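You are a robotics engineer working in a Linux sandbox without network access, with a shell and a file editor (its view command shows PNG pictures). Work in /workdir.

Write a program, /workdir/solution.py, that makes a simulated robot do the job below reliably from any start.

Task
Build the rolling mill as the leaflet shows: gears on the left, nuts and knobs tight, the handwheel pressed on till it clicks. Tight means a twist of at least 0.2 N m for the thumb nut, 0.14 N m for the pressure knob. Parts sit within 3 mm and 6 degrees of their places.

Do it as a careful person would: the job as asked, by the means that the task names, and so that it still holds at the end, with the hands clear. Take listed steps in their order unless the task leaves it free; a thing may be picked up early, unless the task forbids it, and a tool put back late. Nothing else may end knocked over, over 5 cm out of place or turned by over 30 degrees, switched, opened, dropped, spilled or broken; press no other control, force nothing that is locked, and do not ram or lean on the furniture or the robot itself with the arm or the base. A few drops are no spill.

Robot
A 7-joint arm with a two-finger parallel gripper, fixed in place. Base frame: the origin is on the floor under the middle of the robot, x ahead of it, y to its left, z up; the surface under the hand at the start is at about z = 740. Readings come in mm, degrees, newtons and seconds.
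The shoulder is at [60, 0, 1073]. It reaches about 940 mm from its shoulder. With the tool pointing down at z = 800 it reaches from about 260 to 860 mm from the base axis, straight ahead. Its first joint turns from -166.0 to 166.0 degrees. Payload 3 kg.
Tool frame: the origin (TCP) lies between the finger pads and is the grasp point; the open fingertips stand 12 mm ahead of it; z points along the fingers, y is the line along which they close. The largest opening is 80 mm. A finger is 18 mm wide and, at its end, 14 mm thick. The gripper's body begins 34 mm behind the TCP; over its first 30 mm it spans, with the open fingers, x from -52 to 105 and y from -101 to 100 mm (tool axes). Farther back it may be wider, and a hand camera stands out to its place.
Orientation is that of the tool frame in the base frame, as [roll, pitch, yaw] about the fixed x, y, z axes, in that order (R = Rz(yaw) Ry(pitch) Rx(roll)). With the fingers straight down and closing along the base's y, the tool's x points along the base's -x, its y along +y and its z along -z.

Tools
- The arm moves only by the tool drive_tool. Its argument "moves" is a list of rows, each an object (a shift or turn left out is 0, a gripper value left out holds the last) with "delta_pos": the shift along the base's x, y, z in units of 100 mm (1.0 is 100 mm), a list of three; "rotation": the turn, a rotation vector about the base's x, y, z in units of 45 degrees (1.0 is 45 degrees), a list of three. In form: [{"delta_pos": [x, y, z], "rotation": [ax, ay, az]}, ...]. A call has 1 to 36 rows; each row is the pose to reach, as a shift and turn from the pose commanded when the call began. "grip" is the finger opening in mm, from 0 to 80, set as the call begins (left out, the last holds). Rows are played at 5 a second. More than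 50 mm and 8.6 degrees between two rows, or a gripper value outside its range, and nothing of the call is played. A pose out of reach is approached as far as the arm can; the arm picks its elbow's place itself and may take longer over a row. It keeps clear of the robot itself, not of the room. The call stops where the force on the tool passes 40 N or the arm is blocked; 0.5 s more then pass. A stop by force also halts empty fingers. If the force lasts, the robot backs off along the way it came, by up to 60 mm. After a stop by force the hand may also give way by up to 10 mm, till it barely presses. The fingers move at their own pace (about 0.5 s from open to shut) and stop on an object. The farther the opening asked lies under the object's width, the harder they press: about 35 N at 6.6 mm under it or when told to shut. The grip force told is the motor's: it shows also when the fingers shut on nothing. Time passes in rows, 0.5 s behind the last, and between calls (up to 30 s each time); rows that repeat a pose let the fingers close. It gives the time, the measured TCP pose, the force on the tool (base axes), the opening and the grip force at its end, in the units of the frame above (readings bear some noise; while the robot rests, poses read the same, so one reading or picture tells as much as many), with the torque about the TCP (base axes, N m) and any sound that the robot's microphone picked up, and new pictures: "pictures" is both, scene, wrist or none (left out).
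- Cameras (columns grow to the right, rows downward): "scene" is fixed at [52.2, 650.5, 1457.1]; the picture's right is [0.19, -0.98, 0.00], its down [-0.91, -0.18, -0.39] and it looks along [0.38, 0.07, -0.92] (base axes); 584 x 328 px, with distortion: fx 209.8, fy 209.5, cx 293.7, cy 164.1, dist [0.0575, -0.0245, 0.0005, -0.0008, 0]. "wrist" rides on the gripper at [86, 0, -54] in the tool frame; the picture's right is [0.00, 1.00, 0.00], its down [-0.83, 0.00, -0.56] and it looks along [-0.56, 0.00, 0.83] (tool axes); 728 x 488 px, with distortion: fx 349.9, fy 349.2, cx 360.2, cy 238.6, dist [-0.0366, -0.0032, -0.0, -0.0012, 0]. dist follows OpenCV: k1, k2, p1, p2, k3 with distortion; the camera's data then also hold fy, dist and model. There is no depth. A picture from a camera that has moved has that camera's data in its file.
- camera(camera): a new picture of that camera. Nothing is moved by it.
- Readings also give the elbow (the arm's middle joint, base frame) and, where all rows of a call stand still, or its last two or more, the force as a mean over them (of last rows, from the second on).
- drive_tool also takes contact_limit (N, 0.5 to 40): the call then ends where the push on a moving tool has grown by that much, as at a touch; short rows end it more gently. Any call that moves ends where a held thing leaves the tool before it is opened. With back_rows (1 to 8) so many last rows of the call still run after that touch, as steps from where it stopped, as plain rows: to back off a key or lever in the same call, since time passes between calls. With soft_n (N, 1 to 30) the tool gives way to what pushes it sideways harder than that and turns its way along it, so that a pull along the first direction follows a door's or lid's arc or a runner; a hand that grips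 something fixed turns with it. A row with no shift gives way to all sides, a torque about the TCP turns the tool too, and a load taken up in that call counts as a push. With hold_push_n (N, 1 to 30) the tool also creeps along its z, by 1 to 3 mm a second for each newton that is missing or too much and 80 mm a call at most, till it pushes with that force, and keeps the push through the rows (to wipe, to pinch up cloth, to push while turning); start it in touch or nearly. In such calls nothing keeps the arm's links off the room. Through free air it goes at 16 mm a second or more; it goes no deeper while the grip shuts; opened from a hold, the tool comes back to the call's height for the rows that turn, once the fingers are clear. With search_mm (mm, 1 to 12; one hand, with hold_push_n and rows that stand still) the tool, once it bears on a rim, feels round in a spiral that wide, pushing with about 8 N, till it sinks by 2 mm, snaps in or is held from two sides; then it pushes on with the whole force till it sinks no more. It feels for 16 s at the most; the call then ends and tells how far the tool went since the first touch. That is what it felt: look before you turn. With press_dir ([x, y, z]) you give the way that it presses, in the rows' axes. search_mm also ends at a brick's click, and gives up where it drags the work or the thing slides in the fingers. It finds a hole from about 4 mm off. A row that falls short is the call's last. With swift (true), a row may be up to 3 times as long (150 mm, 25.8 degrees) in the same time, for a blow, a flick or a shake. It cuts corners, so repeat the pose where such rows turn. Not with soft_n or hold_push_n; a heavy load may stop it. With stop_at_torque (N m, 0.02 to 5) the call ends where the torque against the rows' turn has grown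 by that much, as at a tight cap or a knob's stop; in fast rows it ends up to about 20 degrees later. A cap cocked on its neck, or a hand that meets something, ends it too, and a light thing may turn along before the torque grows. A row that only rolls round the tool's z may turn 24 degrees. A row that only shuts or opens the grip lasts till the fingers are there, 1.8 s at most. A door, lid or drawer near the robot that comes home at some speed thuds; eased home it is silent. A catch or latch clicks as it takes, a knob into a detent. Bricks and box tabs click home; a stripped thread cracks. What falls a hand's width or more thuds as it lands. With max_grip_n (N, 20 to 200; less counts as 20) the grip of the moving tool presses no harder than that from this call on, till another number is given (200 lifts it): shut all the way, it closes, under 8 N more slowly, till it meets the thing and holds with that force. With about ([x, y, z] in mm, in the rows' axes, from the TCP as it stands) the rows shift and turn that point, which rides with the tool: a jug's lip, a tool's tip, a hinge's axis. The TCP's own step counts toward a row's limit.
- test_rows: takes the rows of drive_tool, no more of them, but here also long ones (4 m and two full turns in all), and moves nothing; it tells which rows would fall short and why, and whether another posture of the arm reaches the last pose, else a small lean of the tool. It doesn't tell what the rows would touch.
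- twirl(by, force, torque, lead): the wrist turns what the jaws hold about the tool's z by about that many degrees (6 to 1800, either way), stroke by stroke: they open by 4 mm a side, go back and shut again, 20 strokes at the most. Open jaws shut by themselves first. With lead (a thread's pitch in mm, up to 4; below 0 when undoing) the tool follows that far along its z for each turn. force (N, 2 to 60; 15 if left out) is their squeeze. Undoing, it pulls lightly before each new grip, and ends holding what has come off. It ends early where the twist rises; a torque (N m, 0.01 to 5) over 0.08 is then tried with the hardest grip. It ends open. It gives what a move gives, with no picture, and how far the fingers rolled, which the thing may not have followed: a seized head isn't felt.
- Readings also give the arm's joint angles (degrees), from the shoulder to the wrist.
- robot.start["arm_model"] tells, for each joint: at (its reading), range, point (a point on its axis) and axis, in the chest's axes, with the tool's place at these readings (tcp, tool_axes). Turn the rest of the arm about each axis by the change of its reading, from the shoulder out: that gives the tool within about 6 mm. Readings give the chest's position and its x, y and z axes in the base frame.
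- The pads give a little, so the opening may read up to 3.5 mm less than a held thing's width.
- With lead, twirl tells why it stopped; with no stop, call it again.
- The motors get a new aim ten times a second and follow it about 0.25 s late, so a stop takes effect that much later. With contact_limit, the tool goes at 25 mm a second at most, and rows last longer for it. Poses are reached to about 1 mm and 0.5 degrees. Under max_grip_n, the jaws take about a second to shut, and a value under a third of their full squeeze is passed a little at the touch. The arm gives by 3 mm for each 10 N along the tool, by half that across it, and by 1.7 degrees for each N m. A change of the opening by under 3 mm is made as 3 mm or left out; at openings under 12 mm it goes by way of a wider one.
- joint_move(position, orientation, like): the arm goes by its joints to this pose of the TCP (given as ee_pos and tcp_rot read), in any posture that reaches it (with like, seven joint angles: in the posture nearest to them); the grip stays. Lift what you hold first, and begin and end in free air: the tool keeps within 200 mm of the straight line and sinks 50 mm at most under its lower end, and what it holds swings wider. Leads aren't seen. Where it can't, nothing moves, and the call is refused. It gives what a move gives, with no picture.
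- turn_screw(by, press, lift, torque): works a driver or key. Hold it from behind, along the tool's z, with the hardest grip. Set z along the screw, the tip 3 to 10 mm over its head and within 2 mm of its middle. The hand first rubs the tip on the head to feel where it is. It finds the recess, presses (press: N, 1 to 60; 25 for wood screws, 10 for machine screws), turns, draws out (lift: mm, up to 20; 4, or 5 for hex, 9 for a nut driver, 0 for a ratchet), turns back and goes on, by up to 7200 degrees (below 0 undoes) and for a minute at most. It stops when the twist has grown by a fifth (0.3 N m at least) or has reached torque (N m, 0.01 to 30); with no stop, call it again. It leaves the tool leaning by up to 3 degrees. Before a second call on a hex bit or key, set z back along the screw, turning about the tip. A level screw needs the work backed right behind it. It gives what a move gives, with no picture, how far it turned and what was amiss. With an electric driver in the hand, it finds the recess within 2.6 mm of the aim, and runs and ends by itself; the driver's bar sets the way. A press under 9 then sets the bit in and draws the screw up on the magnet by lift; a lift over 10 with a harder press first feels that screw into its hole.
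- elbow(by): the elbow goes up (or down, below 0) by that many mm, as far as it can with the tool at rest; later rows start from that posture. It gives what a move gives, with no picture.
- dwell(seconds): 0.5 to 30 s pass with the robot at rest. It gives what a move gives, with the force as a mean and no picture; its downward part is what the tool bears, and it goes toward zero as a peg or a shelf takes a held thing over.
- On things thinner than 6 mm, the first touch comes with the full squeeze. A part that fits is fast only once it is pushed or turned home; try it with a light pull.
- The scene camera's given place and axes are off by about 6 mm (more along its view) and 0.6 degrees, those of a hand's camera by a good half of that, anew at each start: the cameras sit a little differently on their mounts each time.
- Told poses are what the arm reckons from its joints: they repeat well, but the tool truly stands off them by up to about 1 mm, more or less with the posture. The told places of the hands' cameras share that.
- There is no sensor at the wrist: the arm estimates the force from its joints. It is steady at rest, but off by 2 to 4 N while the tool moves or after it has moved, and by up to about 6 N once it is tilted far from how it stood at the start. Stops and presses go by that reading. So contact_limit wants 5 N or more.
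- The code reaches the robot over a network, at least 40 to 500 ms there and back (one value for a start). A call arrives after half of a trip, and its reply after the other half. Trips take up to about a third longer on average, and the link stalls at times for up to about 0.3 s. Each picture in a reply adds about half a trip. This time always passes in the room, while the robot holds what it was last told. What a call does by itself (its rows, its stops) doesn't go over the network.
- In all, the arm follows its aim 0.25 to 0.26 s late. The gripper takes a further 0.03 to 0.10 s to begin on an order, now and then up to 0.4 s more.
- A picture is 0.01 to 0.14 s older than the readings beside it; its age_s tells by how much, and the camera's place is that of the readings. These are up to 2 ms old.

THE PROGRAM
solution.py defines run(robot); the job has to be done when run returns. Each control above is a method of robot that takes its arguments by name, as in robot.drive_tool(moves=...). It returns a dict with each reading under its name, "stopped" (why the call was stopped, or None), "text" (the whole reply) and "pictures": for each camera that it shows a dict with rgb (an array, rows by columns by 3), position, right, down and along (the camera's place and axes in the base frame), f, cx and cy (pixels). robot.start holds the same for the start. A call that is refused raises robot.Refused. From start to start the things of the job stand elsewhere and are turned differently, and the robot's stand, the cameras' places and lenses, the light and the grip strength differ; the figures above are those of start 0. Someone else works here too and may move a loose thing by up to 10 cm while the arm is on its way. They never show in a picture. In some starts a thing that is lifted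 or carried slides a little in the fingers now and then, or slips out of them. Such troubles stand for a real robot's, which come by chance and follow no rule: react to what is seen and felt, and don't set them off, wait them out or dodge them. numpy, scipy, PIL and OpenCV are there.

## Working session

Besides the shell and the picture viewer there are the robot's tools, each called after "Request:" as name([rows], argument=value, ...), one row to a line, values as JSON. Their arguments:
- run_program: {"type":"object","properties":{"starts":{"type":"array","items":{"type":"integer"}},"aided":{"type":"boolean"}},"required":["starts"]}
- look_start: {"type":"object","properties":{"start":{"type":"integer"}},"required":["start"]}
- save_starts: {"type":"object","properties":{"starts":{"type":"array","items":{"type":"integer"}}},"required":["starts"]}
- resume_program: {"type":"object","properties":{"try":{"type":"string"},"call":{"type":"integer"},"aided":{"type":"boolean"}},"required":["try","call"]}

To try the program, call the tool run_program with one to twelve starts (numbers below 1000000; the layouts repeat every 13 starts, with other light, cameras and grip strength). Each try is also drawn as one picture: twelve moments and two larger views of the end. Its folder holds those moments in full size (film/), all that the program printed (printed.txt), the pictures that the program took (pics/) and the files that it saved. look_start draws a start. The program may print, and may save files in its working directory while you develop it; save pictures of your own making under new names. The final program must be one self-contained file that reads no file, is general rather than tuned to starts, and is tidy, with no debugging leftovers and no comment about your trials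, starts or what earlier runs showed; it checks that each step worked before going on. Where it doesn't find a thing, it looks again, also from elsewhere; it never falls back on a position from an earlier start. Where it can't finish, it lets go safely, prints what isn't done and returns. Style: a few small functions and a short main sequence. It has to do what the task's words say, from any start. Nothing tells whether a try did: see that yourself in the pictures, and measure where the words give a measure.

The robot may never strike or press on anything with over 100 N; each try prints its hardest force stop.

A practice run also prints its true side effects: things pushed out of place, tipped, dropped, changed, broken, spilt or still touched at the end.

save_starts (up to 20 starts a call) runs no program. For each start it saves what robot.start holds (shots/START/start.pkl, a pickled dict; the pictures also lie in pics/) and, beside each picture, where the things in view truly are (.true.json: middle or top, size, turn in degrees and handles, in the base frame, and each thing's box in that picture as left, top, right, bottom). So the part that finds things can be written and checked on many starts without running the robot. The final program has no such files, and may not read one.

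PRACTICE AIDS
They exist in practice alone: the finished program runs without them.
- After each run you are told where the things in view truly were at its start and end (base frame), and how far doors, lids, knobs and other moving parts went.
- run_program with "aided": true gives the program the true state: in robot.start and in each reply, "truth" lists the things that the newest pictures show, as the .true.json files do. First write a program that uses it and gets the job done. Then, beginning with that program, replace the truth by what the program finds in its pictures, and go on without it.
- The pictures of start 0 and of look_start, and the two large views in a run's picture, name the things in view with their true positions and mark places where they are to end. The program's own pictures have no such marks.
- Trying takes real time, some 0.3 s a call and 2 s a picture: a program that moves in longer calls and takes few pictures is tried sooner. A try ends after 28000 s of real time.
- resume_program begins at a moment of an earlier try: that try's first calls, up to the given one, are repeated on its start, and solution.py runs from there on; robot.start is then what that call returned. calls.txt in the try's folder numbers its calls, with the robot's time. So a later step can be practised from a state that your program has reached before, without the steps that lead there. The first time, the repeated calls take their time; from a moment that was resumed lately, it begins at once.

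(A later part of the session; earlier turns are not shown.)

```bash
cd /workdir; cat src/c_view.py src/d_bench.py
```

```text
# ---------------------------------------------------------------- pictures, and fitting shapes to them

def paint_tests(rgb):
    """For each paint and pixel, how well the colour fits (0 to 200, 100 is the border), judged against the table's wood."""
    red, green, blue = np.log(cv2.GaussianBlur(rgb, (0, 0), 0.8) + 3).transpose(2, 0, 1)
    warm, yellow = red - green, green - blue
    wood = (abs(warm - 0.35) < 0.2) & (abs(yellow - 0.42) < 0.22)
    warm, yellow = warm - np.median(np.r_[warm[wood], 0.35]), yellow - np.median(np.r_[yellow[wood], 0.42])
    lime = 0.3 * yellow - warm
    weight = ((abs(lime) < 0.05) & (abs(yellow) < 0.15)) * np.exp(green) + 0.01
    light = green - cv2.blur(weight * green, (61, 61)) / cv2.blur(weight, (61, 61))
    tests = np.zeros((8,) + light.shape, np.float32)
    tests[WOOD] = np.minimum(2 - abs(lime) / 0.03, 2.5 - abs(yellow) / 0.08)
    tests[GREEN] = (-warm - 0.37) / 0.06
    tests[RED] = (warm - np.minimum(0.7 * yellow, 0.4 * yellow) - 0.17) / 0.08
    tests[BRASS] = np.minimum((yellow - 0.2) / 0.1, (lime - 0.04) / 0.04)
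    tests[PINE] = np.minimum((lime - 0.065) / 0.03, 2.5 - abs(yellow - 0.06) / 0.08)
    pale = -tests[[GREEN, RED, BRASS]].max(0)
    tests[STEEL] = np.minimum((-yellow - 0.15) / 0.08, pale)
    tests[BLACK] = np.minimum(np.maximum(np.minimum(tests[STEEL], (0.2 - light) / 0.3), (-light - 0.7) / 0.2), pale)
    tests[PAPER] = np.minimum(tests[STEEL], light / 0.2)
    tests[BRASS] = np.maximum(tests[BRASS], np.minimum((light - 0.7) / 0.15, (yellow + 0.3) / 0.1))
    return np.uint8(100 + 100 * tests.clip(-1, 1))


def window(image, corner, shape):
    """A piece of an image, filled with 0 beyond its border."""
    return cv2.warpAffine(image, np.c_[np.eye(2), -np.asarray(corner)], shape[::-1], flags=cv2.INTER_NEAREST)


def grown(mask, by):
    return cv2.dilate(mask.astype(np.uint8), np.ones((2 * by + 1,) * 2)) > 0


def patches(mask, least):
    """The connected patches of a mask, largest first, each as its pixels (column, row)."""
    _, labels, stats, _ = cv2.connectedComponentsWithStats(cv2.medianBlur(mask.astype(np.uint8), 3))
    order = 1 + np.argsort(-stats[1:, 4])
    return [np.argwhere(labels == i)[:, ::-1] for i in order if stats[i, 4] >= least]


class View:
    """A picture of the hand camera. `mount` corrects the camera's told place on the hand."""

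    def __init__(self, picture, mount, tool, gap):
        rgb = np.asarray(picture["rgb"], np.float32)
        self.tone, self.tests = np.uint8(cv2.GaussianBlur(np.sqrt(rgb + 4) * 15.8, (0, 0), 0.7)), paint_tests(rgb)
        axes = np.array([picture["right"], picture["down"], picture["along"]]).T
        self.told = pose(Rotation.from_matrix(axes).as_matrix(), picture["position"])
        self.focal = np.array([picture["f"], picture.get("fy", picture["f"])])
        self.centre = np.array([picture["cx"], picture["cy"]])
        self.lens = np.array(picture.get("dist", np.zeros(5)), float)
        self.mount, self.size, self.fingers = mount, rgb.shape[:2], (finger_shape(round(gap)), tool)
        self.clear = ~grown(self.painted(*self.fingers) > 0, 6)
        self.forget()

    @property
    def frame(self):
        return self.told @ self.mount

    @property
    def eye(self):
        return self.frame[:3, 3]

    def pixels(self, points):
        local = (points - self.eye) @ self.frame[:3, :3]
        x, y = (np.clip(local[..., i] / np.maximum(local[..., 2], 1e-3), -1.6, 1.6) for i in (0, 1))
        k1, k2, p1, p2, k3 = self.lens
        r = x * x + y * y
        radial = 1 + r * (k1 + r * (k2 + r * k3))
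        return self.centre + self.focal * np.stack([x * radial + 2 * p1 * x * y + p2 * (r + 2 * x * x),
                                                    y * radial + p1 * (r + 2 * y * y) + 2 * p2 * x * y], -1)

    def ground(self, pixels, height=TABLE):
        """Where the pixels' rays come down to the height."""
        flat = cv2.undistortPoints(((pixels - self.centre) / self.focal).reshape(-1, 1, 2), np.eye(3), self.lens)[:, 0]
        rays = np.c_[flat, np.ones(len(flat))] @ self.frame[:3, :3].T
        return self.eye + rays * (height - self.eye[2]) / np.minimum(rays[:, 2:], -1e-3)

    def marks(self, shape, frame):
        """The shape's edge rows that lie in the picture and behind nothing known."""
        rows = shape.seen_from(moved(inv(frame), self.eye))
        points = moved(frame, rows[:, :3])
        uv = self.pixels(points)
        shown = np.all((uv > 8) & (uv < np.array(self.size[::-1]) - 8), -1)
        for screen, local, low, high in self.screens:
            near = shown & np.all((uv > low) & (uv < high), -1)
            if near.any():
                shown[near] = ~screen.hides(moved(local, points[near]), moved(local, self.eye), 0.3)
        return rows[shown]

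    def outline(self, shape, frame):
        """The corner of a window round the shape, and the shape's paint at each of its pixels."""
        uv = self.pixels(moved(frame, shape.corners))
        corner, eye = np.floor(uv.min(0)), moved(inv(frame), self.eye)
        paints = np.zeros(np.int32(uv.max(0) - corner + 2)[::-1], np.uint8)
        rings = np.split((uv - corner) * 8, np.cumsum([len(block.corners) for block in shape.blocks]))
        for block, ring in sorted(zip(shape.blocks, rings), key=lambda pair: -pair[0].outside(eye)):
            ring = ring - 5 * unit(ring - ring.mean(0))  # the fill runs over by half a pixel
            cv2.fillConvexPoly(paints, cv2.convexHull(np.int32(ring + 0.5)), block.paint, shift=3)
        return corner, paints

    def painted(self, shape, frame):
        corner, paints = self.outline(shape, frame)
        return window(paints, -corner, self.size)

    def forget(self, table=None, leaflet=None):
        """Starts over with no thing known. Only pixels of the table count, and not those of the leaflet."""
        self.screens, self.counts = [], np.uint8(self.clear)
        self.claim(*self.fingers)
        if table:
            rows, columns = np.mgrid[1.5:self.size[0]:4, 1.5:self.size[1]:4]
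            spots = self.ground(np.c_[columns.ravel(), rows.ravel()])
            free = table.outside(spots) < 0
            if leaflet:
                free &= ~leaflet.shape.hides(moved(inv(leaflet.frame), spots), moved(inv(leaflet.frame), self.eye), 3)
            self.counts &= cv2.resize(np.uint8(free).reshape(rows.shape), self.size[::-1], interpolation=cv2.INTER_NEAREST)

    def claim(self, shape, frame):
        """Puts a known thing in the picture: it hides what is behind it, and its pixels speak for no other."""
        corner, paints = self.outline(shape, frame)
        self.screens.append((shape, inv(frame), corner - 2, corner + paints.shape[::-1] + 2))
        corner, paints = corner - 3, np.pad(paints, 3)
        own = [grown(paints == paint, 2) & grown(window(self.tests[paint], corner, paints.shape) > 100, 1) for paint in shape.paints]
        self.counts &= 1 - window(np.uint8(np.any(own, 0)), -corner, self.size)

    def unclaimed(self, paints):
        return (self.tests[list(paints)].max(0) > 140) & (self.counts > 0)

    def cover(self, shape, frame, reach=0):
        """Slides the shape level, by up to `reach` pixels, to where most of its paints show. Gives that pose,
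        the area that speaks for it less the area against it, and the area that counts (square mm)."""
        corner, paints = self.outline(shape, frame)
        size, middle = tuple(np.add(paints.shape, 2 * reach)), moved(frame, shape.middle)
        counts = window(self.counts, corner - reach, size)
        wood, *tests = (np.float32(window(self.tests[paint], corner - reach, size)) / 100 - 1 for paint in (WOOD, *shape.paints))
        gains = sum(cv2.matchTemplate(np.maximum(test, np.minimum(-wood, 0.2)) * counts, np.float32(paints == paint), cv2.TM_CCORR)
                    for paint, test in zip(shape.paints, tests))
        _, gain, _, best = cv2.minMaxLoc(gains)
        area = window(counts, best, paints.shape)[paints > 0].sum()
        scale = (moved(inv(self.frame), middle)[2] / self.focal[0]) ** 2
        way = self.ground(self.pixels(middle) + best - reach, middle[2])[0] - middle if reach else np.zeros(3)
        return shift(*way) @ frame, gain * scale, area * scale

    def match(self, rows, frame, blur):
        """For each edge row: its normal in the picture, where along that the picture has an edge
        (blur in pixels), and how sure that edge is (0 to 1)."""
        if len(rows) == 0:
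            return np.zeros((0, 2)), np.zeros(0), np.zeros(0)
        uv = self.pixels(moved(frame, rows[:, :3]))
        along = unit(self.pixels(moved(frame, rows[:, :3] + 0.2 * rows[:, 3:6])) - uv)
        normal, steps = along[:, ::-1] * (1, -1), np.arange(-2.5 * blur - 2, 2.5 * blur + 2.01, 0.5)
        lines = [np.float32((uv + side * along)[:, None] + normal[:, None] * steps[:, None]) for side in (-1.5, 0, 1.5)]
        profile = np.mean([cv2.remap(self.tone, line, None, cv2.INTER_CUBIC, None, cv2.BORDER_REPLICATE) for line in lines], 0)
        slope = norm(profile[:, 2:] - profile[:, :-2], axis=-1)
        before, here, after = slope[:, :-2], slope[:, 1:-1], slope[:, 2:]
        offset = steps[2:-2] + 0.25 * ((after - before) / np.maximum(2 * here - before - after, 1e-3)).clip(-1, 1)
        pull = ((here >= before) & (here > after)) * here ** 2 / (here ** 2 + 40) * np.exp(-0.5 * (offset / blur) ** 2)
        weight = pull * np.sqrt(here)
        target = (uv * normal).sum(1) + (weight * offset).sum(1) / np.maximum(weight.sum(1), 1e-9)
        return normal, target, pull.max(1)


ANY_WAY = np.eye(6)
LEVEL = ANY_WAY[[0, 1, 5]]


def fit(views, shape, frame, ways, axes=np.eye(4), blurs=(3, 2, 1.5, 1, 1), calibrate=False):
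    """Moves a shape onto the edges in the views, by the `ways` (shifts along and turns about the axes, through
    the shape's middle); `calibrate` also frees the camera's mount."""
    for count, blur in enumerate(blurs):
        if count % 3 == 0:
            marks = [view.marks(shape, frame) for view in views]
        pivot = pose(axes[:3, :3], moved(frame, shape.middle))
        nudged = [pivot @ twist(0.01 * way) @ inv(pivot) @ frame for way in ways]
        rows, misses, weights = [], [], []
        for view, seen in zip(views, marks):
            normal, target, sure = view.match(seen, frame, blur)
            cases = [frame, *nudged, *(view.frame @ twist(-0.01 * way) @ inv(view.frame) @ frame for way in ANY_WAY if calibrate)]
            across = (view.pixels(np.array([moved(each, seen[:, :3]) for each in cases])) * normal).sum(-1)
            rows.append((across[1:] - across[0]).T / 0.01)
            misses.append(target - across[0])
            weights.append(sure)
        rows, misses, weights = np.vstack(rows), np.concatenate(misses), np.concatenate(weights)
        step = np.linalg.solve((rows.T * weights) @ rows + 0.5 * np.eye(rows.shape[1]), (rows.T * weights) @ misses)
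        frame = pivot @ twist(step[:len(ways)] @ ways) @ inv(pivot) @ frame
        if calibrate:
            mount = views[0].mount @ twist(step[len(ways):])
            for view in views:
                view.mount = mount
    return frame


Verdict = namedtuple("Verdict", "merit paint edges area")


def judge(views, shape, frame):
    """How well a pose explains the views: a merit to rank poses by, the shares of its paint and of its edges
    that show as they should, and the area that was looked at."""
    gain, area = np.sum([view.cover(shape, frame)[1:] for view in views], 0)
    sure = np.concatenate([view.match(view.marks(shape, frame), frame, 1)[2] for view in views])
    return Verdict(gain + 6 * shape.step * (sure - 0.35).sum(), gain / (area + 1), sure.sum() / (len(sure) + 5), area)


# ---------------------------------------------------------------- what stands on the table

@dataclass(eq=False)
class Thing:
    kind: str
    frame: np.ndarray
    shape: Shape
    loose: bool = True

    @property
    def middle(self):
        return moved(self.frame, self.shape.middle)

    @property
    def rank(self):
        """The number of the way that it lies in its kind's list."""
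        return int(np.argmin([angle(abs(tilt[2, :3]) * (1, 1, np.sign(tilt[2, 2])), self.up) for tilt, _ in RESTS[self.kind]]))

    @property
    def up(self):
        """Which way is up in its own frame, as far as that tells the ways to lie apart."""
        x, y, z = self.frame[2, :3]
        if ALIKE.get(self.kind) is SPINS:
            return np.array([np.hypot(x, y), 0, z])
        return np.array([abs(x), abs(y), abs(z) if self.kind == "tall" else z])

    def meets(self, other):
        return any(a.shape.room(moved(inv(a.frame), b.middle[None]), 4) < 4 for a, b in ((self, other), (other, self)))


def floor_plan(views, test):
    """The outline of the largest patch at the table's height that passes a test of how often it looks
    like wood and like paper; None if there is none."""
    axis = np.arange(-1300.0, 1300, 5)
    grid, votes = np.stack(np.meshgrid(axis, axis, TABLE), -1)[:, :, 0], 0
    for view in views:
        marks = np.dstack([view.tests[WOOD] > 130, grown(view.tests[PAPER] > 130, 1), view.clear]) & view.clear[..., None]
        votes += cv2.remap(np.uint8(marks), np.float32(view.pixels(grid)), None, cv2.INTER_NEAREST)
    found = patches(test(*(votes[..., i] / (votes[..., 2] + 0.1) for i in (0, 1)), grid), 400)
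    if found:
        spots = grid[found[0][:, 1], found[0][:, 0]]
        return spots[ConvexHull(spots[:, :2]).vertices]
    return None


def find_table(views):
    rim = floor_plan(views, lambda wood, paper, grid: wood > 0.55)
    if rim is None:
        raise Trouble("the table does not show")
    rim = cv2.approxPolyDP(np.float32(rim[:, :2]), 5, True)[:, 0]
    return Block(*(np.c_[rim, [z] * len(rim)] for z in (0, 2000)), WOOD)


def find_leaflet(views, table, mill):
    """Finds the leaflet by its foot: the longest straight border of its paper on the side of the mill."""
    rim = floor_plan(views, lambda wood, paper, grid: (paper > 0.4) & (wood < 0.15) & (table.outside(grid) < -15))
    if rim is None:
        return None
    feet = []
    for yaw in heading(mill.frame[:, 0]) + np.arange(-45, 45.0):
        local = moved(turn(z=-yaw), rim)
        depth = local[:, 1] - local[:, 1].min()
        along = local[depth < 14, 0]
        foot = turn(z=yaw) @ shift((along.min() + along.max()) / 2, local[:, 1].min(), TABLE)
        feet.append((np.ptp(along) - 4 * depth[depth < 14].max(), np.ptp(along), foot))
    _, width, foot = max(feet, key=lambda each: each[0])
    return Thing("leaflet", foot, leaflet_shape(width + 12), loose=False)


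def showing_views(views, point):
    """The nearest views in which the point lies well inside the picture and off the fingers."""
    showing = [view for view in views if window(np.uint8(view.clear), view.pixels(point) - 12, (25, 25)).all()]
    return sorted(showing, key=lambda view: norm(view.eye - point))[:4]


def guesses(view, kind, patch):
    """For each way that the kind can lie, the poses that cover the patch best."""
    shape, reach = SHAPES[kind], int(np.ptp(patch, axis=0).max() / 3) + 4
    for tilt, period in RESTS[kind]:
        rest = shift(z=TABLE + PROPPED.get(kind, 0) * (tilt is UPRIGHT)) @ resting(kind, tilt)
        spot = view.ground(patch.mean(0), moved(rest, shape.middle)[2])[0]
        tries = [view.cover(shape, shift(*spot[:2]) @ turn(z=yaw) @ rest, reach) for yaw in range(0, period, 15)]
        for frame, gain, area in sorted(tries, key=lambda each: -each[1])[:3]:
            if gain > 0.35 * area > 0:
                yield Thing(kind, frame, shape)


def refit(views, thing, freely=True):
    """Fits a thing level, and then freely if that makes a clear difference for the better; gives the verdict."""
    thing.frame = fit(views, thing.shape, thing.frame, LEVEL)
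    verdict = judge(views, thing.shape, thing.frame)
    if freely and len(views) > 1:
        frame = fit(views, thing.shape, thing.frame, ANY_WAY)
        better = judge(views, thing.shape, frame)
        if better.merit > 1.08 * abs(verdict.merit) and (abs(frame - thing.frame)[2, 3] > 2.5 or askew(frame, thing.frame) > 6):
            thing.frame, verdict = frame, better
    return verdict


def borne_out(thing, verdict):
    return verdict.paint > 0.5 and verdict.edges > 0.42 and verdict.area > 0.5 * thing.shape.face


def explain(views, rivals):
    """The one of the rival guesses that the views bear out best, or None. Tumbled parts need more to speak for them."""
    def odds(thing):
        return 1 if thing.rank <= (thing.kind == "knob") else 0.88

    views = showing_views(views, np.median([thing.middle for thing in rivals], 0)) if rivals else []
    if not views:
        return None
    rivals.sort(key=lambda thing: -odds(thing) * sum(view.cover(thing.shape, thing.frame, 3)[1] for view in views))
    rivals = sorted(rivals[:8], key=lambda thing: -odds(thing) * refit(views, thing, False).merit)
    verdict, thing = max(((refit(views, thing), thing) for thing in rivals[:3]), key=lambda each: each[0].merit * odds(each[1]))
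    return thing if borne_out(thing, verdict) else None


def lookalikes(kind):
    return next(kinds for kinds, _ in LOOKALIKES if kind in kinds)


class Bench:
    """The table and the things known to be on it."""

    def __init__(self):
        self.table, self.things = None, []

    def all(self, kind):
        return [thing for thing in self.things if thing.kind == kind]

    def one(self, kind):
        return next(iter(self.all(kind)), None)

    def loose(self, *kinds):
        return [thing for thing in self.things if thing.loose and (thing.kind in kinds or not kinds)]

    def missing(self):
        return list(COUNTS - Counter(thing.kind for thing in self.things))

    def drop(self, *things):
        self.things = [thing for thing in self.things if thing not in things]

    def prepare(self, views, *skipped):
        for view in views:
            view.forget(self.table, self.one("leaflet"))
            for thing in self.things:
                if thing not in skipped and thing.kind != "leaflet":
                    view.claim(thing.shape, thing.frame)

    def note_leaflet(self, views):
        self.drop(self.one("leaflet"))
        self.things += filter(None, [find_leaflet(views, self.table, self.one("mill"))])

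    def search(self, views, wanted=tuple(COUNTS)):
        """Looks for those of the wanted kinds that are missing: the large ones first, and first in patches that show whole."""
        self.prepare(views)
        for (kinds, paints), whole, view in itertools.product(LOOKALIKES, (True, False), views):
            if not set(kinds) & set(wanted) & set(self.missing()):
                continue
            least = 0.25 * min(SHAPES[kind].face for kind in kinds) * (view.focal[0] / (view.eye[2] - TABLE)) ** 2
            border = grown(np.pad(~view.clear[1:-1, 1:-1], 1, constant_values=True), 3)
            for patch in patches(view.unclaimed(paints), least):
                if border[patch[:, 1], patch[:, 0]].any() != whole:
                    thing = explain(views, [guess for kind in kinds for guess in guesses(view, kind, patch)])
                    if thing and not any(thing.meets(other) for other in self.things):
                        self.things.append(thing)
                        for each in views:
                            each.claim(thing.shape, thing.frame)

    def update(self, views):
        """Drops the loose things that the views show to be gone, and looks for what is missing."""
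        self.prepare(views, *self.loose("rest", "holder", *ALIKE))
        for thing in self.loose():
            showing = showing_views(views, thing.middle)
            if showing and thing.kind != "rest":
                verdict = judge(showing, thing.shape, thing.frame)
                if verdict.area > 0.7 * thing.shape.face and verdict.paint < 0.3:
                    self.drop(thing)
        self.search(views)

    def review(self, views, thing):
        """Decides afresh what stands in a thing's place, and how; gives that, or None."""
        self.drop(thing)
        self.prepare(views)
        rivals = [guess for view in views for kind in lookalikes(thing.kind)
                  for guess in guesses(view, kind, view.pixels(moved(thing.frame, thing.shape.skin)))]
        found = explain(views, [thing] + rivals)
        self.things += filter(None, [found])
        return found
```

```bash
cd /workdir; cat dev/trace.py dev/x1.py dev/lib.py dev/lk.py dev/tr.py; ls runs; nproc; free -m
```

```text
# ---- dev trace (not part of the final program)
import pickle, time, os, functools
np.set_printoptions(precision=1, suppress=True, linewidth=200)
_KINDS={'short bearing':'short','tall bearing':'tall','black bearing':'black','grooved roller':'grooved','plain roller':'plain','mill bridge':'bridge','thumb nut':'nut','pressure knob':'knob','red handwheel':'wheel','screw holder':'holder','roller rest':'rest','leaflet':'leaflet'}
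class _T: arm=None; bench=None; calls=0; pics=0; truth=None; looks=[]; snaps=[]; f=None; depth=0; start=None
def _log(*a):
    if _T.f is None: _T.f=open('log.txt','w')
    print(' '*_T.depth+' '.join(str(x) for x in a),file=_T.f,flush=True)
def _M():
    m=_T.bench and _T.bench.one('mill'); return m.frame if m else np.eye(4)
def _state(b): return [(t.kind,t.frame.copy(),t.loose,t.shape.half) for t in b.things]
def _cmp(t):
    ts=[x for x in (_T.truth or []) if _KINDS.get(x['name'])==t.kind]
    if not ts: return ''
    x=min(ts,key=lambda x:norm(x['centre']-t.middle)); return f"err{(t.middle-x['centre'])@_M()[:3,:3]} tilt {angle(t.frame[:3,2],(0,0,1)):.0f}/{x['tilt']}"
def _d(t): return 'None' if t is None else f"{t.kind}{moved(inv(_M()),t.middle)} r{t.rank} {_cmp(t)}"
_call=Arm.call
def _c(self,control,**k):
    _T.calls+=1
    try: return _call(self,control,**k)
    finally:
        r=self.reply; o={a:(round(b,2) if isinstance(b,float) else b) for a,b in k.items() if a in('grip','contact_limit','stop_at_torque','search_mm','hold_push_n')}
        _log(f". {_T.calls} {r['time_s']:.0f}s {control[0]}{len(k.get('moves',''))}",o or '',(inv(_M())@self.tool)[:3,3],f"t{askew(self.tool,DOWN):.0f} F",self.force,'g',self.gap,"q"+",".join(f"{a:.0f}" for a in self.angles),r.get('heard') or '',(r['stopped'] or '')[:70])
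Arm.call=_c
def _look(self):
    _T.calls+=1; _T.pics+=1; r=self.robot.camera(camera='wrist'); _T.truth=r.get('truth'); p=r['pictures']['wrist']
    _T.looks.append(dict(n=_T.pics,call=_T.calls,cam={k:v for k,v in p.items() if k!='rgb'},mount=self.mount,tool=self.tool,gap=self.gap,truth=_T.truth,things=_state(_T.bench),table=_T.bench.table and _T.bench.table.low,held=self.held and (self.held.kind,self.in_hand)))
    _log(f". {_T.calls} pic {_T.pics}"); return View(p,self.mount,self.tool,self.gap)
Arm.look=_look
def _wrap(name,before=None,after=None,cls=None):
    f=getattr(cls,name) if cls else globals()[name]
    @functools.wraps(f)
    def g(*a,**k):
        _log('>',name,before(*a,**k) if before else ''); _T.depth+=1; t=time.process_time()
        try: r=f(*a,**k)
        except Trouble as e: _T.depth-=1; _log('!',name,e); raise
        _T.depth-=1; _log('<',name,after(r,*a,**k) if after else '',f'cpu{time.process_time()-t:.1f}'); return r
    setattr(cls,name,g) if cls else globals().__setitem__(name,g)
def _snap(arm,bench,kind,seat):
    _T.snaps.append(dict(call=_T.calls,kind=kind,seat=seat,things=_state(bench),table=bench.table.low,mount=arm.mount)); _dump(); return f'{kind} {seat[:3,3]} STEP {len(_T.snaps)-1} at call {_T.calls}'
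def _dump(): pickle.dump(dict(looks=_T.looks,snaps=_T.snaps,start=_T.start),open('trace.pkl','wb'))
def _inhand(arm,*a):
    h=inv(arm.in_hand); return f"tcp in part {h[:3,3]} pivot {askew(h,DOWN):.1f} {_cmp(arm.held)}"
def _checked(r,arm,bench,view):
    v=judge([view],arm.held.shape,arm.held.frame); m=bench.one('mill'); bench.prepare([view],m); f=inv(m.frame)@fit([view],m.shape,m.frame,LEVEL)
    return f"{_inhand(arm)} p{v.paint:.2f} e{v.edges:.2f} mill refit {f[:2,3]} {heading(f[:,0]):.1f}"
_wrap('find_mill',after=lambda r,a,b:f"{_M()[:3,3]}")
_wrap('true_camera',after=lambda r,a,b,v:f"{_M()[:3,3]} {heading(_M()[:,0]):.2f} mount {a.mount[:3,3]} {rotvec(a.mount).round(2).tolist()}")
_wrap('survey',after=lambda r,a,b,*x,**k:f"missing {b.missing()}")
_wrap('locate',lambda a,b,k:k,lambda r,*a:_d(r[0]))
_wrap('review',lambda s,v,t:_d(t),lambda r,*a:_d(r),Bench)
_wrap('update',None,lambda r,s,v:f"missing {s.missing()}",Bench)
_wrap('plan_move',after=lambda r,*a:f"to {(inv(_M())@seat_of(r[1]))[:3,3]} {'holder' if r[1].base else ''}")
_wrap('take',lambda a,b,t,p,v:f"w{p.grip.width} open {p.opening} skew {p.skew} cost {p.grip.cost:.0f}",lambda r,a,*x:_inhand(a))
_wrap('check_hold',None,_checked)
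_wrap('set_down'); _wrap('recover'); _wrap('tighten'); _wrap('push_home')
_wrap('insert',after=lambda r,a,b,p:f"{r} left {(inv(seat_of(p))@a.held.frame)[:3,3]}")
_wrap('feel_top',after=lambda r,*a:f"high {r:.1f}")
_wrap('mount',_snap)
_run=run
RESUME=globals().get('RESUME')
def run(robot):
    ia,ib=Arm.__init__,Bench.__init__
    if RESUME:
        D=pickle.load(open(RESUME[0],'rb')); S=D['snaps'][RESUME[1]]
        for k in ('arm_model','chest axes','chest position'): robot.start.setdefault(k,D['start'][k])
    _T.start={k:v for k,v in robot.start.items() if k!='pictures'}
    def a(s,*x): ia(s,*x); _T.arm=s
    def b(s): ib(s); _T.bench=s
    Arm.__init__,Bench.__init__=a,b
    try:
        if not RESUME: return _run(robot)
        arm,bench=Arm(robot),Bench(); arm.mount=S['mount']; bench.table=Block(S['table'],S['table']+(0,0,2000),WOOD); _T.calls=S['call']
        bench.things=[Thing(k,fr,SHAPES[k] if k!='leaflet' else leaflet_shape(2*h[0]),lo) for k,fr,lo,h in S['things']]
        _T.snaps=D['snaps'][:RESUME[1]]
        for step in STEPS[RESUME[1]:RESUME[2]]: mount(arm,bench,*step)
        withdraw(arm,bench)
    finally:
        _dump(); print(f"calls {_T.calls} pics {_T.pics} cpu {time.process_time():.0f} t {_T.arm.reply['time_s']:.0f}")
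def setup(robot,run_,step):
    D=pickle.load(open(f'/workdir/runs/{run_}/trace.pkl','rb')); S=D['snaps'][step]
    for k in ('arm_model','chest axes','chest position'): robot.start.setdefault(k,D['start'][k])
    arm,bench=Arm(robot),Bench(); arm.mount=S['mount']; bench.table=Block(S['table'],S['table']+(0,0,2000),WOOD); _T.arm,_T.bench=arm,bench; _T.start=D['start']
    bench.things=[Thing(k,fr,SHAPES[k] if k!='leaflet' else leaflet_shape(2*h[0]),lo) for k,fr,lo,h in S['things']]
    return arm,bench,bench.one('mill').frame
def at(arm,M,*p): return pose(arm.R0,moved(M,p))
def run(robot):
    arm,bench,M=setup(robot,'027_start30',0); arm.R0=arm.tool[:3,:3]
    for dx,dy in [(0,-.6),(0,0.6),(0,-2),(0,2),(-1.5,0),(1.5,0),(-1.5,-1.5),(0,0),(0,3.5)]:
        _log('TRIAL',dx,dy); arm.settle(at(arm,M,47.5+dx,dy,122.5))
        left=arm.press(DOWNWARD,12,9)
        if left>1:
            arm.call('drive_tool',moves=[{}]*3,hold_push_n=8,search_mm=3,press_dir=[0,0,-1]); _log('   TEXT',arm.reply['stopped'])
        arm.press(DOWNWARD,arm.tool[2,3]-TABLE-100,24)
        arm.line(shift(z=20)@arm.tool,4); arm.line(at(arm,M,47.5,0.6,126),4)
        arm.look(); _log([ (t['centre'],t['tilt']) for t in _T.truth if t['name']=='short bearing'][0])
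    _dump()
import pickle,glob,sys,time,os
for f in sorted(glob.glob('/workdir/src/[a-z]_*.py')): exec(compile(open(f).read(),f,'exec'))
np.set_printoptions(precision=2,suppress=True,linewidth=170)
KINDS={'short bearing':'short','tall bearing':'tall','black bearing':'black','grooved roller':'grooved','plain roller':'plain','mill bridge':'bridge','thumb nut':'nut','pressure knob':'knob','red handwheel':'wheel','screw holder':'holder','roller rest':'rest','leaflet':'leaflet'}
CAMPOSE=pose(np.array([[0,1,0],[-.827,0,-.562],[-.562,0,.827]]).T,(86,0,-54))
def mkview(p,gap=80,mount=np.eye(4)):
    axes=np.array([p["right"],p["down"],p["along"]]).T
    v=View(p,mount,pose(axes,p['position'])@inv(CAMPOSE),gap); v.rgb=np.asarray(p['rgb']); return v
def rgb_of(v): return v.rgb if hasattr(v,'rgb') else ((v.tone/15.8)**2-4).clip(0,255)
def edge_px(v,items):
    pts=[np.zeros((0,2))]
    for sh,T in items:
        P=moved(T,sh.seen_from(moved(inv(T),v.eye))[:,:3]); pts.append(v.pixels(P))
    return np.vstack(pts)
def whole(v,things,k=1):
    im=cv2.resize((255*(rgb_of(v)[...,::-1]/255)**.75).astype(np.uint8),None,fx=k,fy=k); im=np.ascontiguousarray(im)
    m=cv2.resize(v.counts,im.shape[1::-1])==0; im[m]=im[m]*.6
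    for p in edge_px(v,[(t.shape,t.frame) for t in things]): cv2.circle(im,tuple(np.round((p+.5)*k*16-8).astype(int)),6,(255,255,0),-1,cv2.LINE_8,4)
    for t in things: cv2.putText(im,t.kind,tuple((v.pixels(t.middle)*k+(12,-12)).astype(int)),0,.4,(0,255,255),1)
    return im
def overlay(v,items,pad=15,size=300,flip=False):
    pts=edge_px(v,items)
    if len(pts)==0: return np.zeros((size,size,3),np.uint8)
    lo=pts.min(0)-pad;hi=pts.max(0)+pad;c=(lo+hi)/2;k=size/(hi-lo).max()
    n=size; s=-k if flip else k
    M=np.array([[s,0,n/2-s*c[0]],[0,s,n/2-s*c[1]]])
    im=cv2.warpAffine((255*(rgb_of(v)[...,::-1]/255)**.75).astype(np.uint8),M,(n,n),flags=cv2.INTER_CUBIC)
    for p in pts@M[:,:2].T+M[:,2]: cv2.circle(im,tuple(np.round(p*16).astype(int)),12,(255,255,0),-1,cv2.LINE_AA,4)
    return im
def sheet(ims,name='/workdir/dev/a.png',n=3):
    ims=list(ims); ims+= [np.zeros_like(ims[0])]*((-len(ims))%n)
    cv2.imwrite(name,np.vstack([np.hstack(ims[i:i+n]) for i in range(0,len(ims),n)]))
def text(im,s): cv2.putText(im,s,(3,13),0,.45,(0,255,255),1); return im
def compare(things,truth):
    out=[]; used=set()
    for t in truth:
        k=KINDS[t['name']]; c=np.array(t['centre']); m=[x for x in things if x.kind==k and norm(x.middle-c)<15]
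        if not m: out.append(f'MISSING {k}{c}'); continue
        x=m[0]; used.add(id(x)); tilt=angle(x.frame[:3,2],(0,0,1)); v=getattr(x,'verdict',None)
        bad=norm(x.middle-c)>6 or (k not in('grooved','plain') and abs(tilt-t['tilt'])>8)
        if bad or (v and (v.paint<.65 or v.edges<.5)): out.append(f"{'BAD ' if bad else ''}{k} d{norm(x.middle-c):.1f} t{tilt:.0f}/{t['tilt']}"+(f" p{v.paint:.2f} e{v.edges:.2f}" if v else ''))
    out+=[f'EXTRA {x.kind}{x.middle.round()}' for x in things if id(x) not in used and x.kind not in('mill','leaflet','rest','holder')]
    return out

def load_survey(f):
    LOG,mount,things,start=pickle.load(open(f,'rb')); vs=[]
    for p,tool,gap,tr in LOG: v=View(p,mount,tool,gap); vs.append(v)
    truth=list({(t['name'],tuple(t['centre'])):t for *_,tr in LOG for t in tr if t['name']!='leaflet'}.values())
    return vs,truth,[fr for k,fr,_ in things if k=='mill'][0],start

def load_look(d,n,D=None):
    """view, bench, look record of picture n of a run"""
    D=D or pickle.load(open(d+'/trace.pkl','rb')); L=[x for x in D['looks'] if x['n']==n][0]
    f=sorted(glob.glob(d+'/pics/*_wrist.png'),key=lambda s:int(s.split('/')[-1].split('_')[0]))[n]; rgb=cv2.imread(f)[...,::-1]
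    v=View(dict(L['cam'],rgb=rgb),L['mount'],L['tool'],L['gap']); v.rgb=rgb
    b=Bench(); b.table=None if L['table'] is None else Block(L['table'],L['table']+(0,0,2000),WOOD)
    b.things=[Thing(k,fr,SHAPES[k] if k!='leaflet' else leaflet_shape(2*h[0]),lo) for k,fr,lo,h in L['things']]
    return v,b,L
def rundir(r): return glob.glob(f'/workdir/runs/{r}*')[0]
# lk.py RUN n,n,n [size] : the held part (or the whole picture) with the model as believed before the look
exec(open('dev/lib.py').read())
d=rundir(sys.argv[1]); D=pickle.load(open(d+'/trace.pkl','rb')); ims=[]
for n in map(int,sys.argv[2].split(',')):
    v,b,L=load_look(d,n,D)
    if L['held'] and len(sys.argv)>3: ims.append(text(overlay(v,[(SHAPES[L['held'][0]],L['tool']@L['held'][1])],40,int(sys.argv[3]),True),str(n)))
    else: b.prepare([v]); ims.append(text(whole(v,[t for t in b.things if t.kind!='leaflet'],.75),str(n)))
sheet(ims,n=min(len(ims),4 if len(sys.argv)>3 else 3))
# tr.py RUN KIND : how the truth of a kind changes from look to look (mill frame)
exec(open('dev/lib.py').read())
d=glob.glob(f'runs/{sys.argv[1]}*')[0]; D=pickle.load(open(d+'/trace.pkl','rb')); last=set()
M=[fr for k,fr,*_ in D['snaps'][0]['things'] if k=='mill'][0]
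for L in D['looks']:
    for t in L['truth'] or []:
        if KINDS[t['name']] in sys.argv[2:]:
            key=(t['name'],tuple(t['centre']),t['tilt'])
            if key not in last: print(L['n'],L['call'],KINDS[t['name']],moved(inv(M),t['centre']).round(),t['yaw'],t['tilt']); last.add(key)
002_start1
003_start12
004_start12
005_start12
006_start12
007_start12
008_start12
009_start12
010_start12
011_start12
012_start12
013_start12
014_start12
015_start12
016_start12
017_start12
018_start12
019_start12
020_start12
021_start12
022_start12
023_start12
024_start13
024_start14
024_start15
024_start16
024_start17
024_start18
024_start19
024_start20
024_start21
024_start22
024_start23
024_start24
025_start13
025_start14
025_start15
025_start16
025_start17
025_start18
025_start19
025_start20
025_start21
025_start22
025_start23
025_start24
026_start25
026_start28
027_start25
027_start26
027_start27
027_start28
027_start29
027_start30
027_start31
028_start30
029_start29
030_start30
2
               total        used        free      shared  buff/cache   available
Mem:            3984         309        3687          13         211        3675
Swap:              0           0           0
```

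```bash
cd /workdir; for s in 25 26 27 28 29 30 31; do echo == $s; grep -v '^ *\. ' runs/027_start$s/log.txt | grep -E 'STEP|feel_top high|!|insert (True|False)' | sed -e 's/cpu.*//' -e 's/^ *//' | cut -c1-70 | head -14; done
```

```text
== 25
> mount short [47.5  0.  26. ] STEP 0 at call 46
< insert True left [-0.3  0.4 35.2] 
! feel_top no free way leads there
! push_home no free way leads there
< feel_top high -1.5 
> mount short [-47.5  -0.   26. ] STEP 1 at call 81
! insert no free way leads there
< insert True left [-0.3  0.2 35.4] 
< feel_top high -4.5 
> mount grooved [ 0.  0. 44.] STEP 2 at call 137
< insert False left [ -2.2  -1.  100.5] 
< insert False left [ -0.5   0.7 101.3] 
< insert False left [ -2.1   1.2 101.6] 
! locate row 1 steps farther than a row can; nothing moved
== 26
> mount short [47.5  0.  26. ] STEP 0 at call 40
< insert True left [ 0.1  2.3 35.5] 
< feel_top high -2.5 
> mount short [-47.5  -0.   26. ] STEP 1 at call 94
< insert True left [ 0.3 -0.6 35.1] 
< feel_top high -1.2 
> mount grooved [ 0.  0. 44.] STEP 2 at call 132
< insert True left [-0.3 -0.5  1.2] 
> mount tall [47.5  0.  44. ] STEP 3 at call 157
< insert True left [-0.2  0.1  8.4] 
< feel_top high 0.9 
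> mount tall [-47.5  -0.   44. ] STEP 4 at call 192
< insert True left [ 0.1 -0.3  4.5] 
< feel_top high 0.6 
== 27
> mount short [47.5  0.  26. ] STEP 0 at call 40
< insert True left [ 0.1  1.  46. ] 
< feel_top high -3.3 
> mount short [-47.5  -0.   26. ] STEP 1 at call 71
< insert True left [ 0.3  0.2 35.4] 
< feel_top high -6.1 
> mount grooved [ 0.  0. 44.] STEP 2 at call 111
< insert False left [ -0.3   0.3 100.7] 
< insert False left [  0.1   0.5 100.6] 
< insert False left [ -0.9  -0.2 100.9] 
< insert False left [-1.1 -1.1 99.7] 
< insert False left [  0.2  -0.  100.9] 
< insert False left [ 0.4 -0.5 99.9] 
< insert False left [ -0.   -0.4 100.5] 
== 28
> mount short [47.5  0.  26. ] STEP 0 at call 40
< insert True left [ 0.  -0.3 46.5] 
< feel_top high -0.7 
> mount short [-47.5  -0.   26. ] STEP 1 at call 70
< insert True left [ 0.3 -0.3 35.4] 
< feel_top high -2.5 
> mount grooved [ 0.  0. 44.] STEP 2 at call 106
! take the fingers did not close on the grooved roller
< insert True left [0.2 0.2 0.1] 
> mount tall [47.5  0.  44. ] STEP 3 at call 152
< insert True left [ 0.2  0.4 17.5] 
< feel_top high 0.5 
> mount tall [-47.5  -0.   44. ] STEP 4 at call 189
! take the tall bearing slipped out of the fingers
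== 29
> mount short [47.5  0.  26. ] STEP 0 at call 40
< insert True left [-0.7  0.2 46.1] 
< feel_top high -1.2 
> mount short [-47.5  -0.   26. ] STEP 1 at call 95
< insert True left [-0.3  0.3 35.6] 
< feel_top high -4.9 
> mount grooved [ 0.  0. 44.] STEP 2 at call 153
! take the fingers did not close on the grooved roller
< insert False left [  0.3  -1.  100.6] 
< insert False left [ -0.2  -1.2 100.8] 
< insert False left [  0.1   0.4 100.7] 
< insert True left [ 0.6 -0.2  1.6] 
> mount tall [47.5  0.  44. ] STEP 3 at call 243
< insert True left [-0.6 -0.8 17. ] 
== 30
> mount short [47.5  0.  26. ] STEP 0 at call 40
< insert True left [-0.8  5.6 47. ] 
< feel_top high -15.0 
> mount short [-47.5  -0.   26. ] STEP 1 at call 77
< insert True left [-0.2 -0.4 37. ] 
< feel_top high -0.0 
> mount grooved [ 0.  0. 44.] STEP 2 at call 115
! take the fingers did not close on the grooved roller
! take the fingers did not close on the grooved roller
! plan_move the grooved roller lies where the hand cannot take it
! plan_move the grooved roller lies where the hand cannot take it
! plan_move the grooved roller lies where the hand cannot take it
! plan_move the grooved roller lies where the hand cannot take it
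! plan_move the grooved roller lies where the hand cannot take it
== 31
> mount short [47.5  0.  26. ] STEP 0 at call 38
< insert True left [ 0.2  0.1 46.8] 
< feel_top high -1.3 
> mount short [-47.5  -0.   26. ] STEP 1 at call 93
< insert True left [ 0.2  0.8 35.8] 
< feel_top high -3.3 
> mount grooved [ 0.  0. 44.] STEP 2 at call 131
< insert False left [ -0.    0.4 100.5] 
< insert False left [-0.6  0.7 98.8] 
< insert True left [ 1.2 -0.1  2.5] 
> mount tall [47.5  0.  44. ] STEP 3 at call 176
< insert True left [ 0.2  0.6 16.4] 
< feel_top high 13.1 
! push_home the tall bearing stays 13 mm above its seat
```

```bash
cd /workdir; awk '/> insert/{n++} n>=1' runs/027_start29/log.txt | head -50 | cut -c1-190
```

```text
 > insert 
  . 77 159s d6  [  60.5 -179.8  170.1] t0 F [ 0.4 -0.5 -3. ] g 24.8 q134,-0,-64,146,-1,34,26  
  . 78 161s d6  [ 47.1   0.6 169.8] t0 F [-0.3 -2.  -1.1] g 24.8 q108,35,-48,109,33,52,-1  
  . 79 162s d3  [ 47.7  -0.7 135.3] t0 F [-0.2  0.  -0.5] g 24.8 q106,37,-45,109,35,48,-2  
  . 80 pic 25
  > check_hold 
  < check_hold tcp in part [-0. -0. 14.] pivot 0.2 err[-0.6 -0.3 -0.7] tilt 0/0 p0.91 e0.42 mill refit [-0.  -0.1] 0.0 cpu0.1
  . 81 164s d3  [ 47.8  -0.1 123.3] t0 F [ 0.4 -0.2 -1.6] g 24.8 q105,38,-44,109,36,47,-3  
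  . 82 165s d2  [ 46.9   0.4 122.4] t0 F [ 0.5 -0.3 -1.7] g 24.8 q105,39,-44,109,36,47,-3  
  . 83 170s d25 {'contact_limit': 33.0} [46.8  0.2 86. ] t0 F [-4.4 -7.9 20.5] g 24.8 q103,43,-41,108,39,44,-5  
  . 84 172s d7 {'contact_limit': 10.8} [46.7  0.1 86.1] t0 F [ 0.6 -0.7 -0.1] g 24.8 q103,42,-41,108,39,44,-5  stopped in row 4: the force on the tool changed by as much as was aske
 < insert True left [-0.7  0.2 46.1] cpu0.3
 . 85 173s d3 {'grip': 33.8} [46.7  0.5 85.8] t0 F [1.9 1.2 2.4] g 34.0 q103,42,-41,108,39,44,-5  
 . 86 175s d4  [ 46.7  -0.1 115.5] t0 F [ 1.3 -0.6 -0.8] g 34.0 q105,39,-43,109,36,46,-3  
 > push_home 
  > feel_top 
   . 87 176s d3 {'grip': 40.0} [ 46.8  -0.1 115.5] t0 F [ 1.3 -0.5 -0.8] g 40.0 q105,39,-43,109,36,46,-3  
   . 88 178s d3  [ 47.   -0.3 170. ] t0 F [ 1.3 -0.1 -1.2] g 40.0 q108,34,-48,109,32,51,-0  
   . 89 182s d15  [ 49.  -26.4 169.8] t45 F [ 0.2 -1.  -0.9] g 40.0 q94,28,-42,118,78,65,49  
   . 90 183s d3  [ 50.2 -26.9 113.7] t45 F [-0.6  0.4 -0.3] g 40.0 q91,34,-38,117,83,64,43  
   . 91 184s d2  [ 50.3 -27.5 113.7] t45 F [ 0.1 -0.7 -0.2] g 40.0 q91,34,-38,117,83,64,44  
   . 92 185s d2  [ 49.3 -26.8 113.9] t45 F [ 1.4 -0.6 -1.5] g 40.0 q91,35,-38,116,82,64,44  
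   . 93 193s d35 {'contact_limit': 35.0} [ 49.2 -26.3  57. ] t45 F [-3.4 -6.7 22.8] g 38.9 q88,42,-34,114,89,63,37  
   . 94 194s d3 {'contact_limit': 35.0} [ 49.2 -26.2  56.6] t45 F [-6.1 -9.3 32.2] g 38.3 q88,42,-34,114,89,63,37  
   . 95 195s d3  [ 49.2 -26.5  57.3] t45 F [-1.9 -4.6 13.4] g 39.4 q89,42,-35,114,89,64,38  
  < feel_top high -1.2 cpu0.3
 < push_home  cpu0.3
< mount  cpu5.3
> mount short [-47.5  -0.   26. ] STEP 1 at call 95
 > locate short
  . 96 197s d5  [ 49.2 -26.4 157.1] t45 F [ 1.  -0.1 -0.3] g 40.0 q93,29,-40,118,78,64,48  
  . 97 198s d3 {'grip': 80.0} [ 49.2 -26.4 157. ] t45 F [ 1.  -0.2 -0.1] g 79.9 q93,29,-40,118,78,64,48  
  . 98 200s d2  [ 48.8 -27.4 170.3] t45 F [ 1.2 -0.1 -0.7] g 79.9 q93,27,-41,118,77,64,49  
  . 99 203s d15  [271.6 189.3 169.8] t2 F [-0.1 -1.2 -0.4] g 79.9 q65,64,-43,53,39,77,-13  
  . 100 205s d3  [269.6 188.2 130. ] t2 F [ 0.4  0.1 -0.3] g 79.9 q66,67,-44,54,42,74,-14  
  . 101 pic 26
  . 102 210s d21  [270.6 191.7 130.3] t21 F [-0.5 -0.7 -0.5] g 79.9 q61,49,-21,85,28,29,-161  
  . 103 212s d6  [270.7 191.9 130.6] t26 F [-0.3 -1.2  0.7] g 79.9 q56,46,-13,90,21,20,-194  
  . 104 pic 27
  > review short[271.1 216.    9. ] r0 err[-0.2 -0.5  0. ] tilt 0/0
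  < review short[271.1 215.8   9. ] r0 err[-0.2 -0.7  0. ] tilt 0/0 cpu0.8
  > update 
  < update missing [] cpu0.1
 < locate short[271.1 215.8   9. ] r0 err[-0.2 -0.7  0. ] tilt 0/0 cpu1.8
 > plan_move 
 < plan_move to [400.  80.   0.]  cpu0.9
 > take w25 open 45 skew -12 cost 16
  . 105 215s d3 {'grip': 45.0} [270.6 192.  130.7] t26 F [-0.3 -1.   0.7] g 44.8 q56,46,-13,90,21,20,-193  
  . 106 217s d2  [270.5 191.7 139.9] t26 F [ 0.3 -1.   0.3] g 44.8 q56,45,-13,90,20,20,-193  
  . 107 221s d18  [273.1 215.3 139.5] t12 F [-1.1  0.3 -0.5] g 44.8 q57,62,-28,55,39,64,-77  
```

```bash
cd /workdir; export OMP_NUM_THREADS=1; for s in 25 26 27 28 29 30 31; do echo == $s; python3 dev/tr.py 027_start$s short | awk '$4!="" ' | tail -6; done; ls runs/027_start26; ls runs/027_start26/film; ls start0 start0/pics
```

```text
== 25
46 310 short [-48.  -1.  94.] 90.0 2
50 336 short [-49.  -1.  93.] 90.0 0
51 345 short [-48.  -1.  91.] 90.0 2
52 367 short [-48.  -1.  90.] 90.0 2
56 392 short [-48.  -1.  89.] 90.0 3
57 400 short [-48.  -1.  88.] 90.0 1
== 26
26 100 short [48. -1. 44.] -45.0 3
29 116 short [-47.   0. 130.] -45.0 0
30 137 short [-47.  -1.  36.] -45.0 2
34 163 short [48. -1. 43.] -45.0 4
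38 198 short [48. -1. 35.] -45.0 0
42 235 short [-47.  -1.  35.] -45.0 0
== 27
1 4 short [335. -65.   9.] 151.0 0
22 56 short [ 48.   0. 130.] -45.0 0
23 77 short [49.  1. 41.] -45.0 3
26 92 short [-48.   1. 130.] 135.0 1
27 116 short [-46.   1.  49.] 135.0 4
31 140 short [-46.   1.  48.] 135.0 4
== 28
22 57 short [ 47.   1. 131.] -45.0 0
23 78 short [47. -1. 36.] -45.0 3
26 92 short [-48.   0. 128.] -45.0 0
27 111 short [-47.  -1.  36.] -45.0 2
38 194 short [47. -1. 35.] -45.0 0
51 271 short [-47.  -1.  35.] -45.0 0
== 29
33 158 short [-47.   0.  41.] 135.0 3
40 197 short [-47.   0.  40.] 135.0 4
41 207 short [-47.   0.  40.] 135.0 3
50 281 short [48.  0. 36.] -45.0 2
54 317 short [-47.   0.  35.] 135.0 0
58 342 short [48.  0. 35.] -45.0 1
== 30
1 4 short [-189. -122.    9.] -139.0 0
1 4 short [380.  68.   9.] -136.0 0
22 56 short [ 47.   0. 131.] 135.0 0
23 83 short [ -1. -21.  26.] 50.0 90
26 98 short [-48.   0. 131.] 135.0 0
27 120 short [-48.  -1.  36.] 135.0 3
== 31
20 63 short [340. 120.   9.] -45.0 0
23 78 short [ 47.  -0. 130.] 135.0 0
24 99 short [47. -0. 36.] 135.0 3
27 115 short [-48.   0. 131.] -45.0 0
28 136 short [-47.   0.  47.] -45.0 3
32 159 short [-48.  -0.  47.] -45.0 4
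calls.txt
film
film.png
log.txt
pics
printed.txt
solution.py
trace.pkl
00_0s.png
01_47s.png
02_99s.png
03_126s.png
04_181s.png
05_267s.png
06_369s.png
07_516s.png
08_711s.png
09_833s.png
10_981s.png
11_1104s.png
start0:
pics

start0/pics:
000_scene.json
000_scene.png
000_wrist.json
000_wrist.png
```

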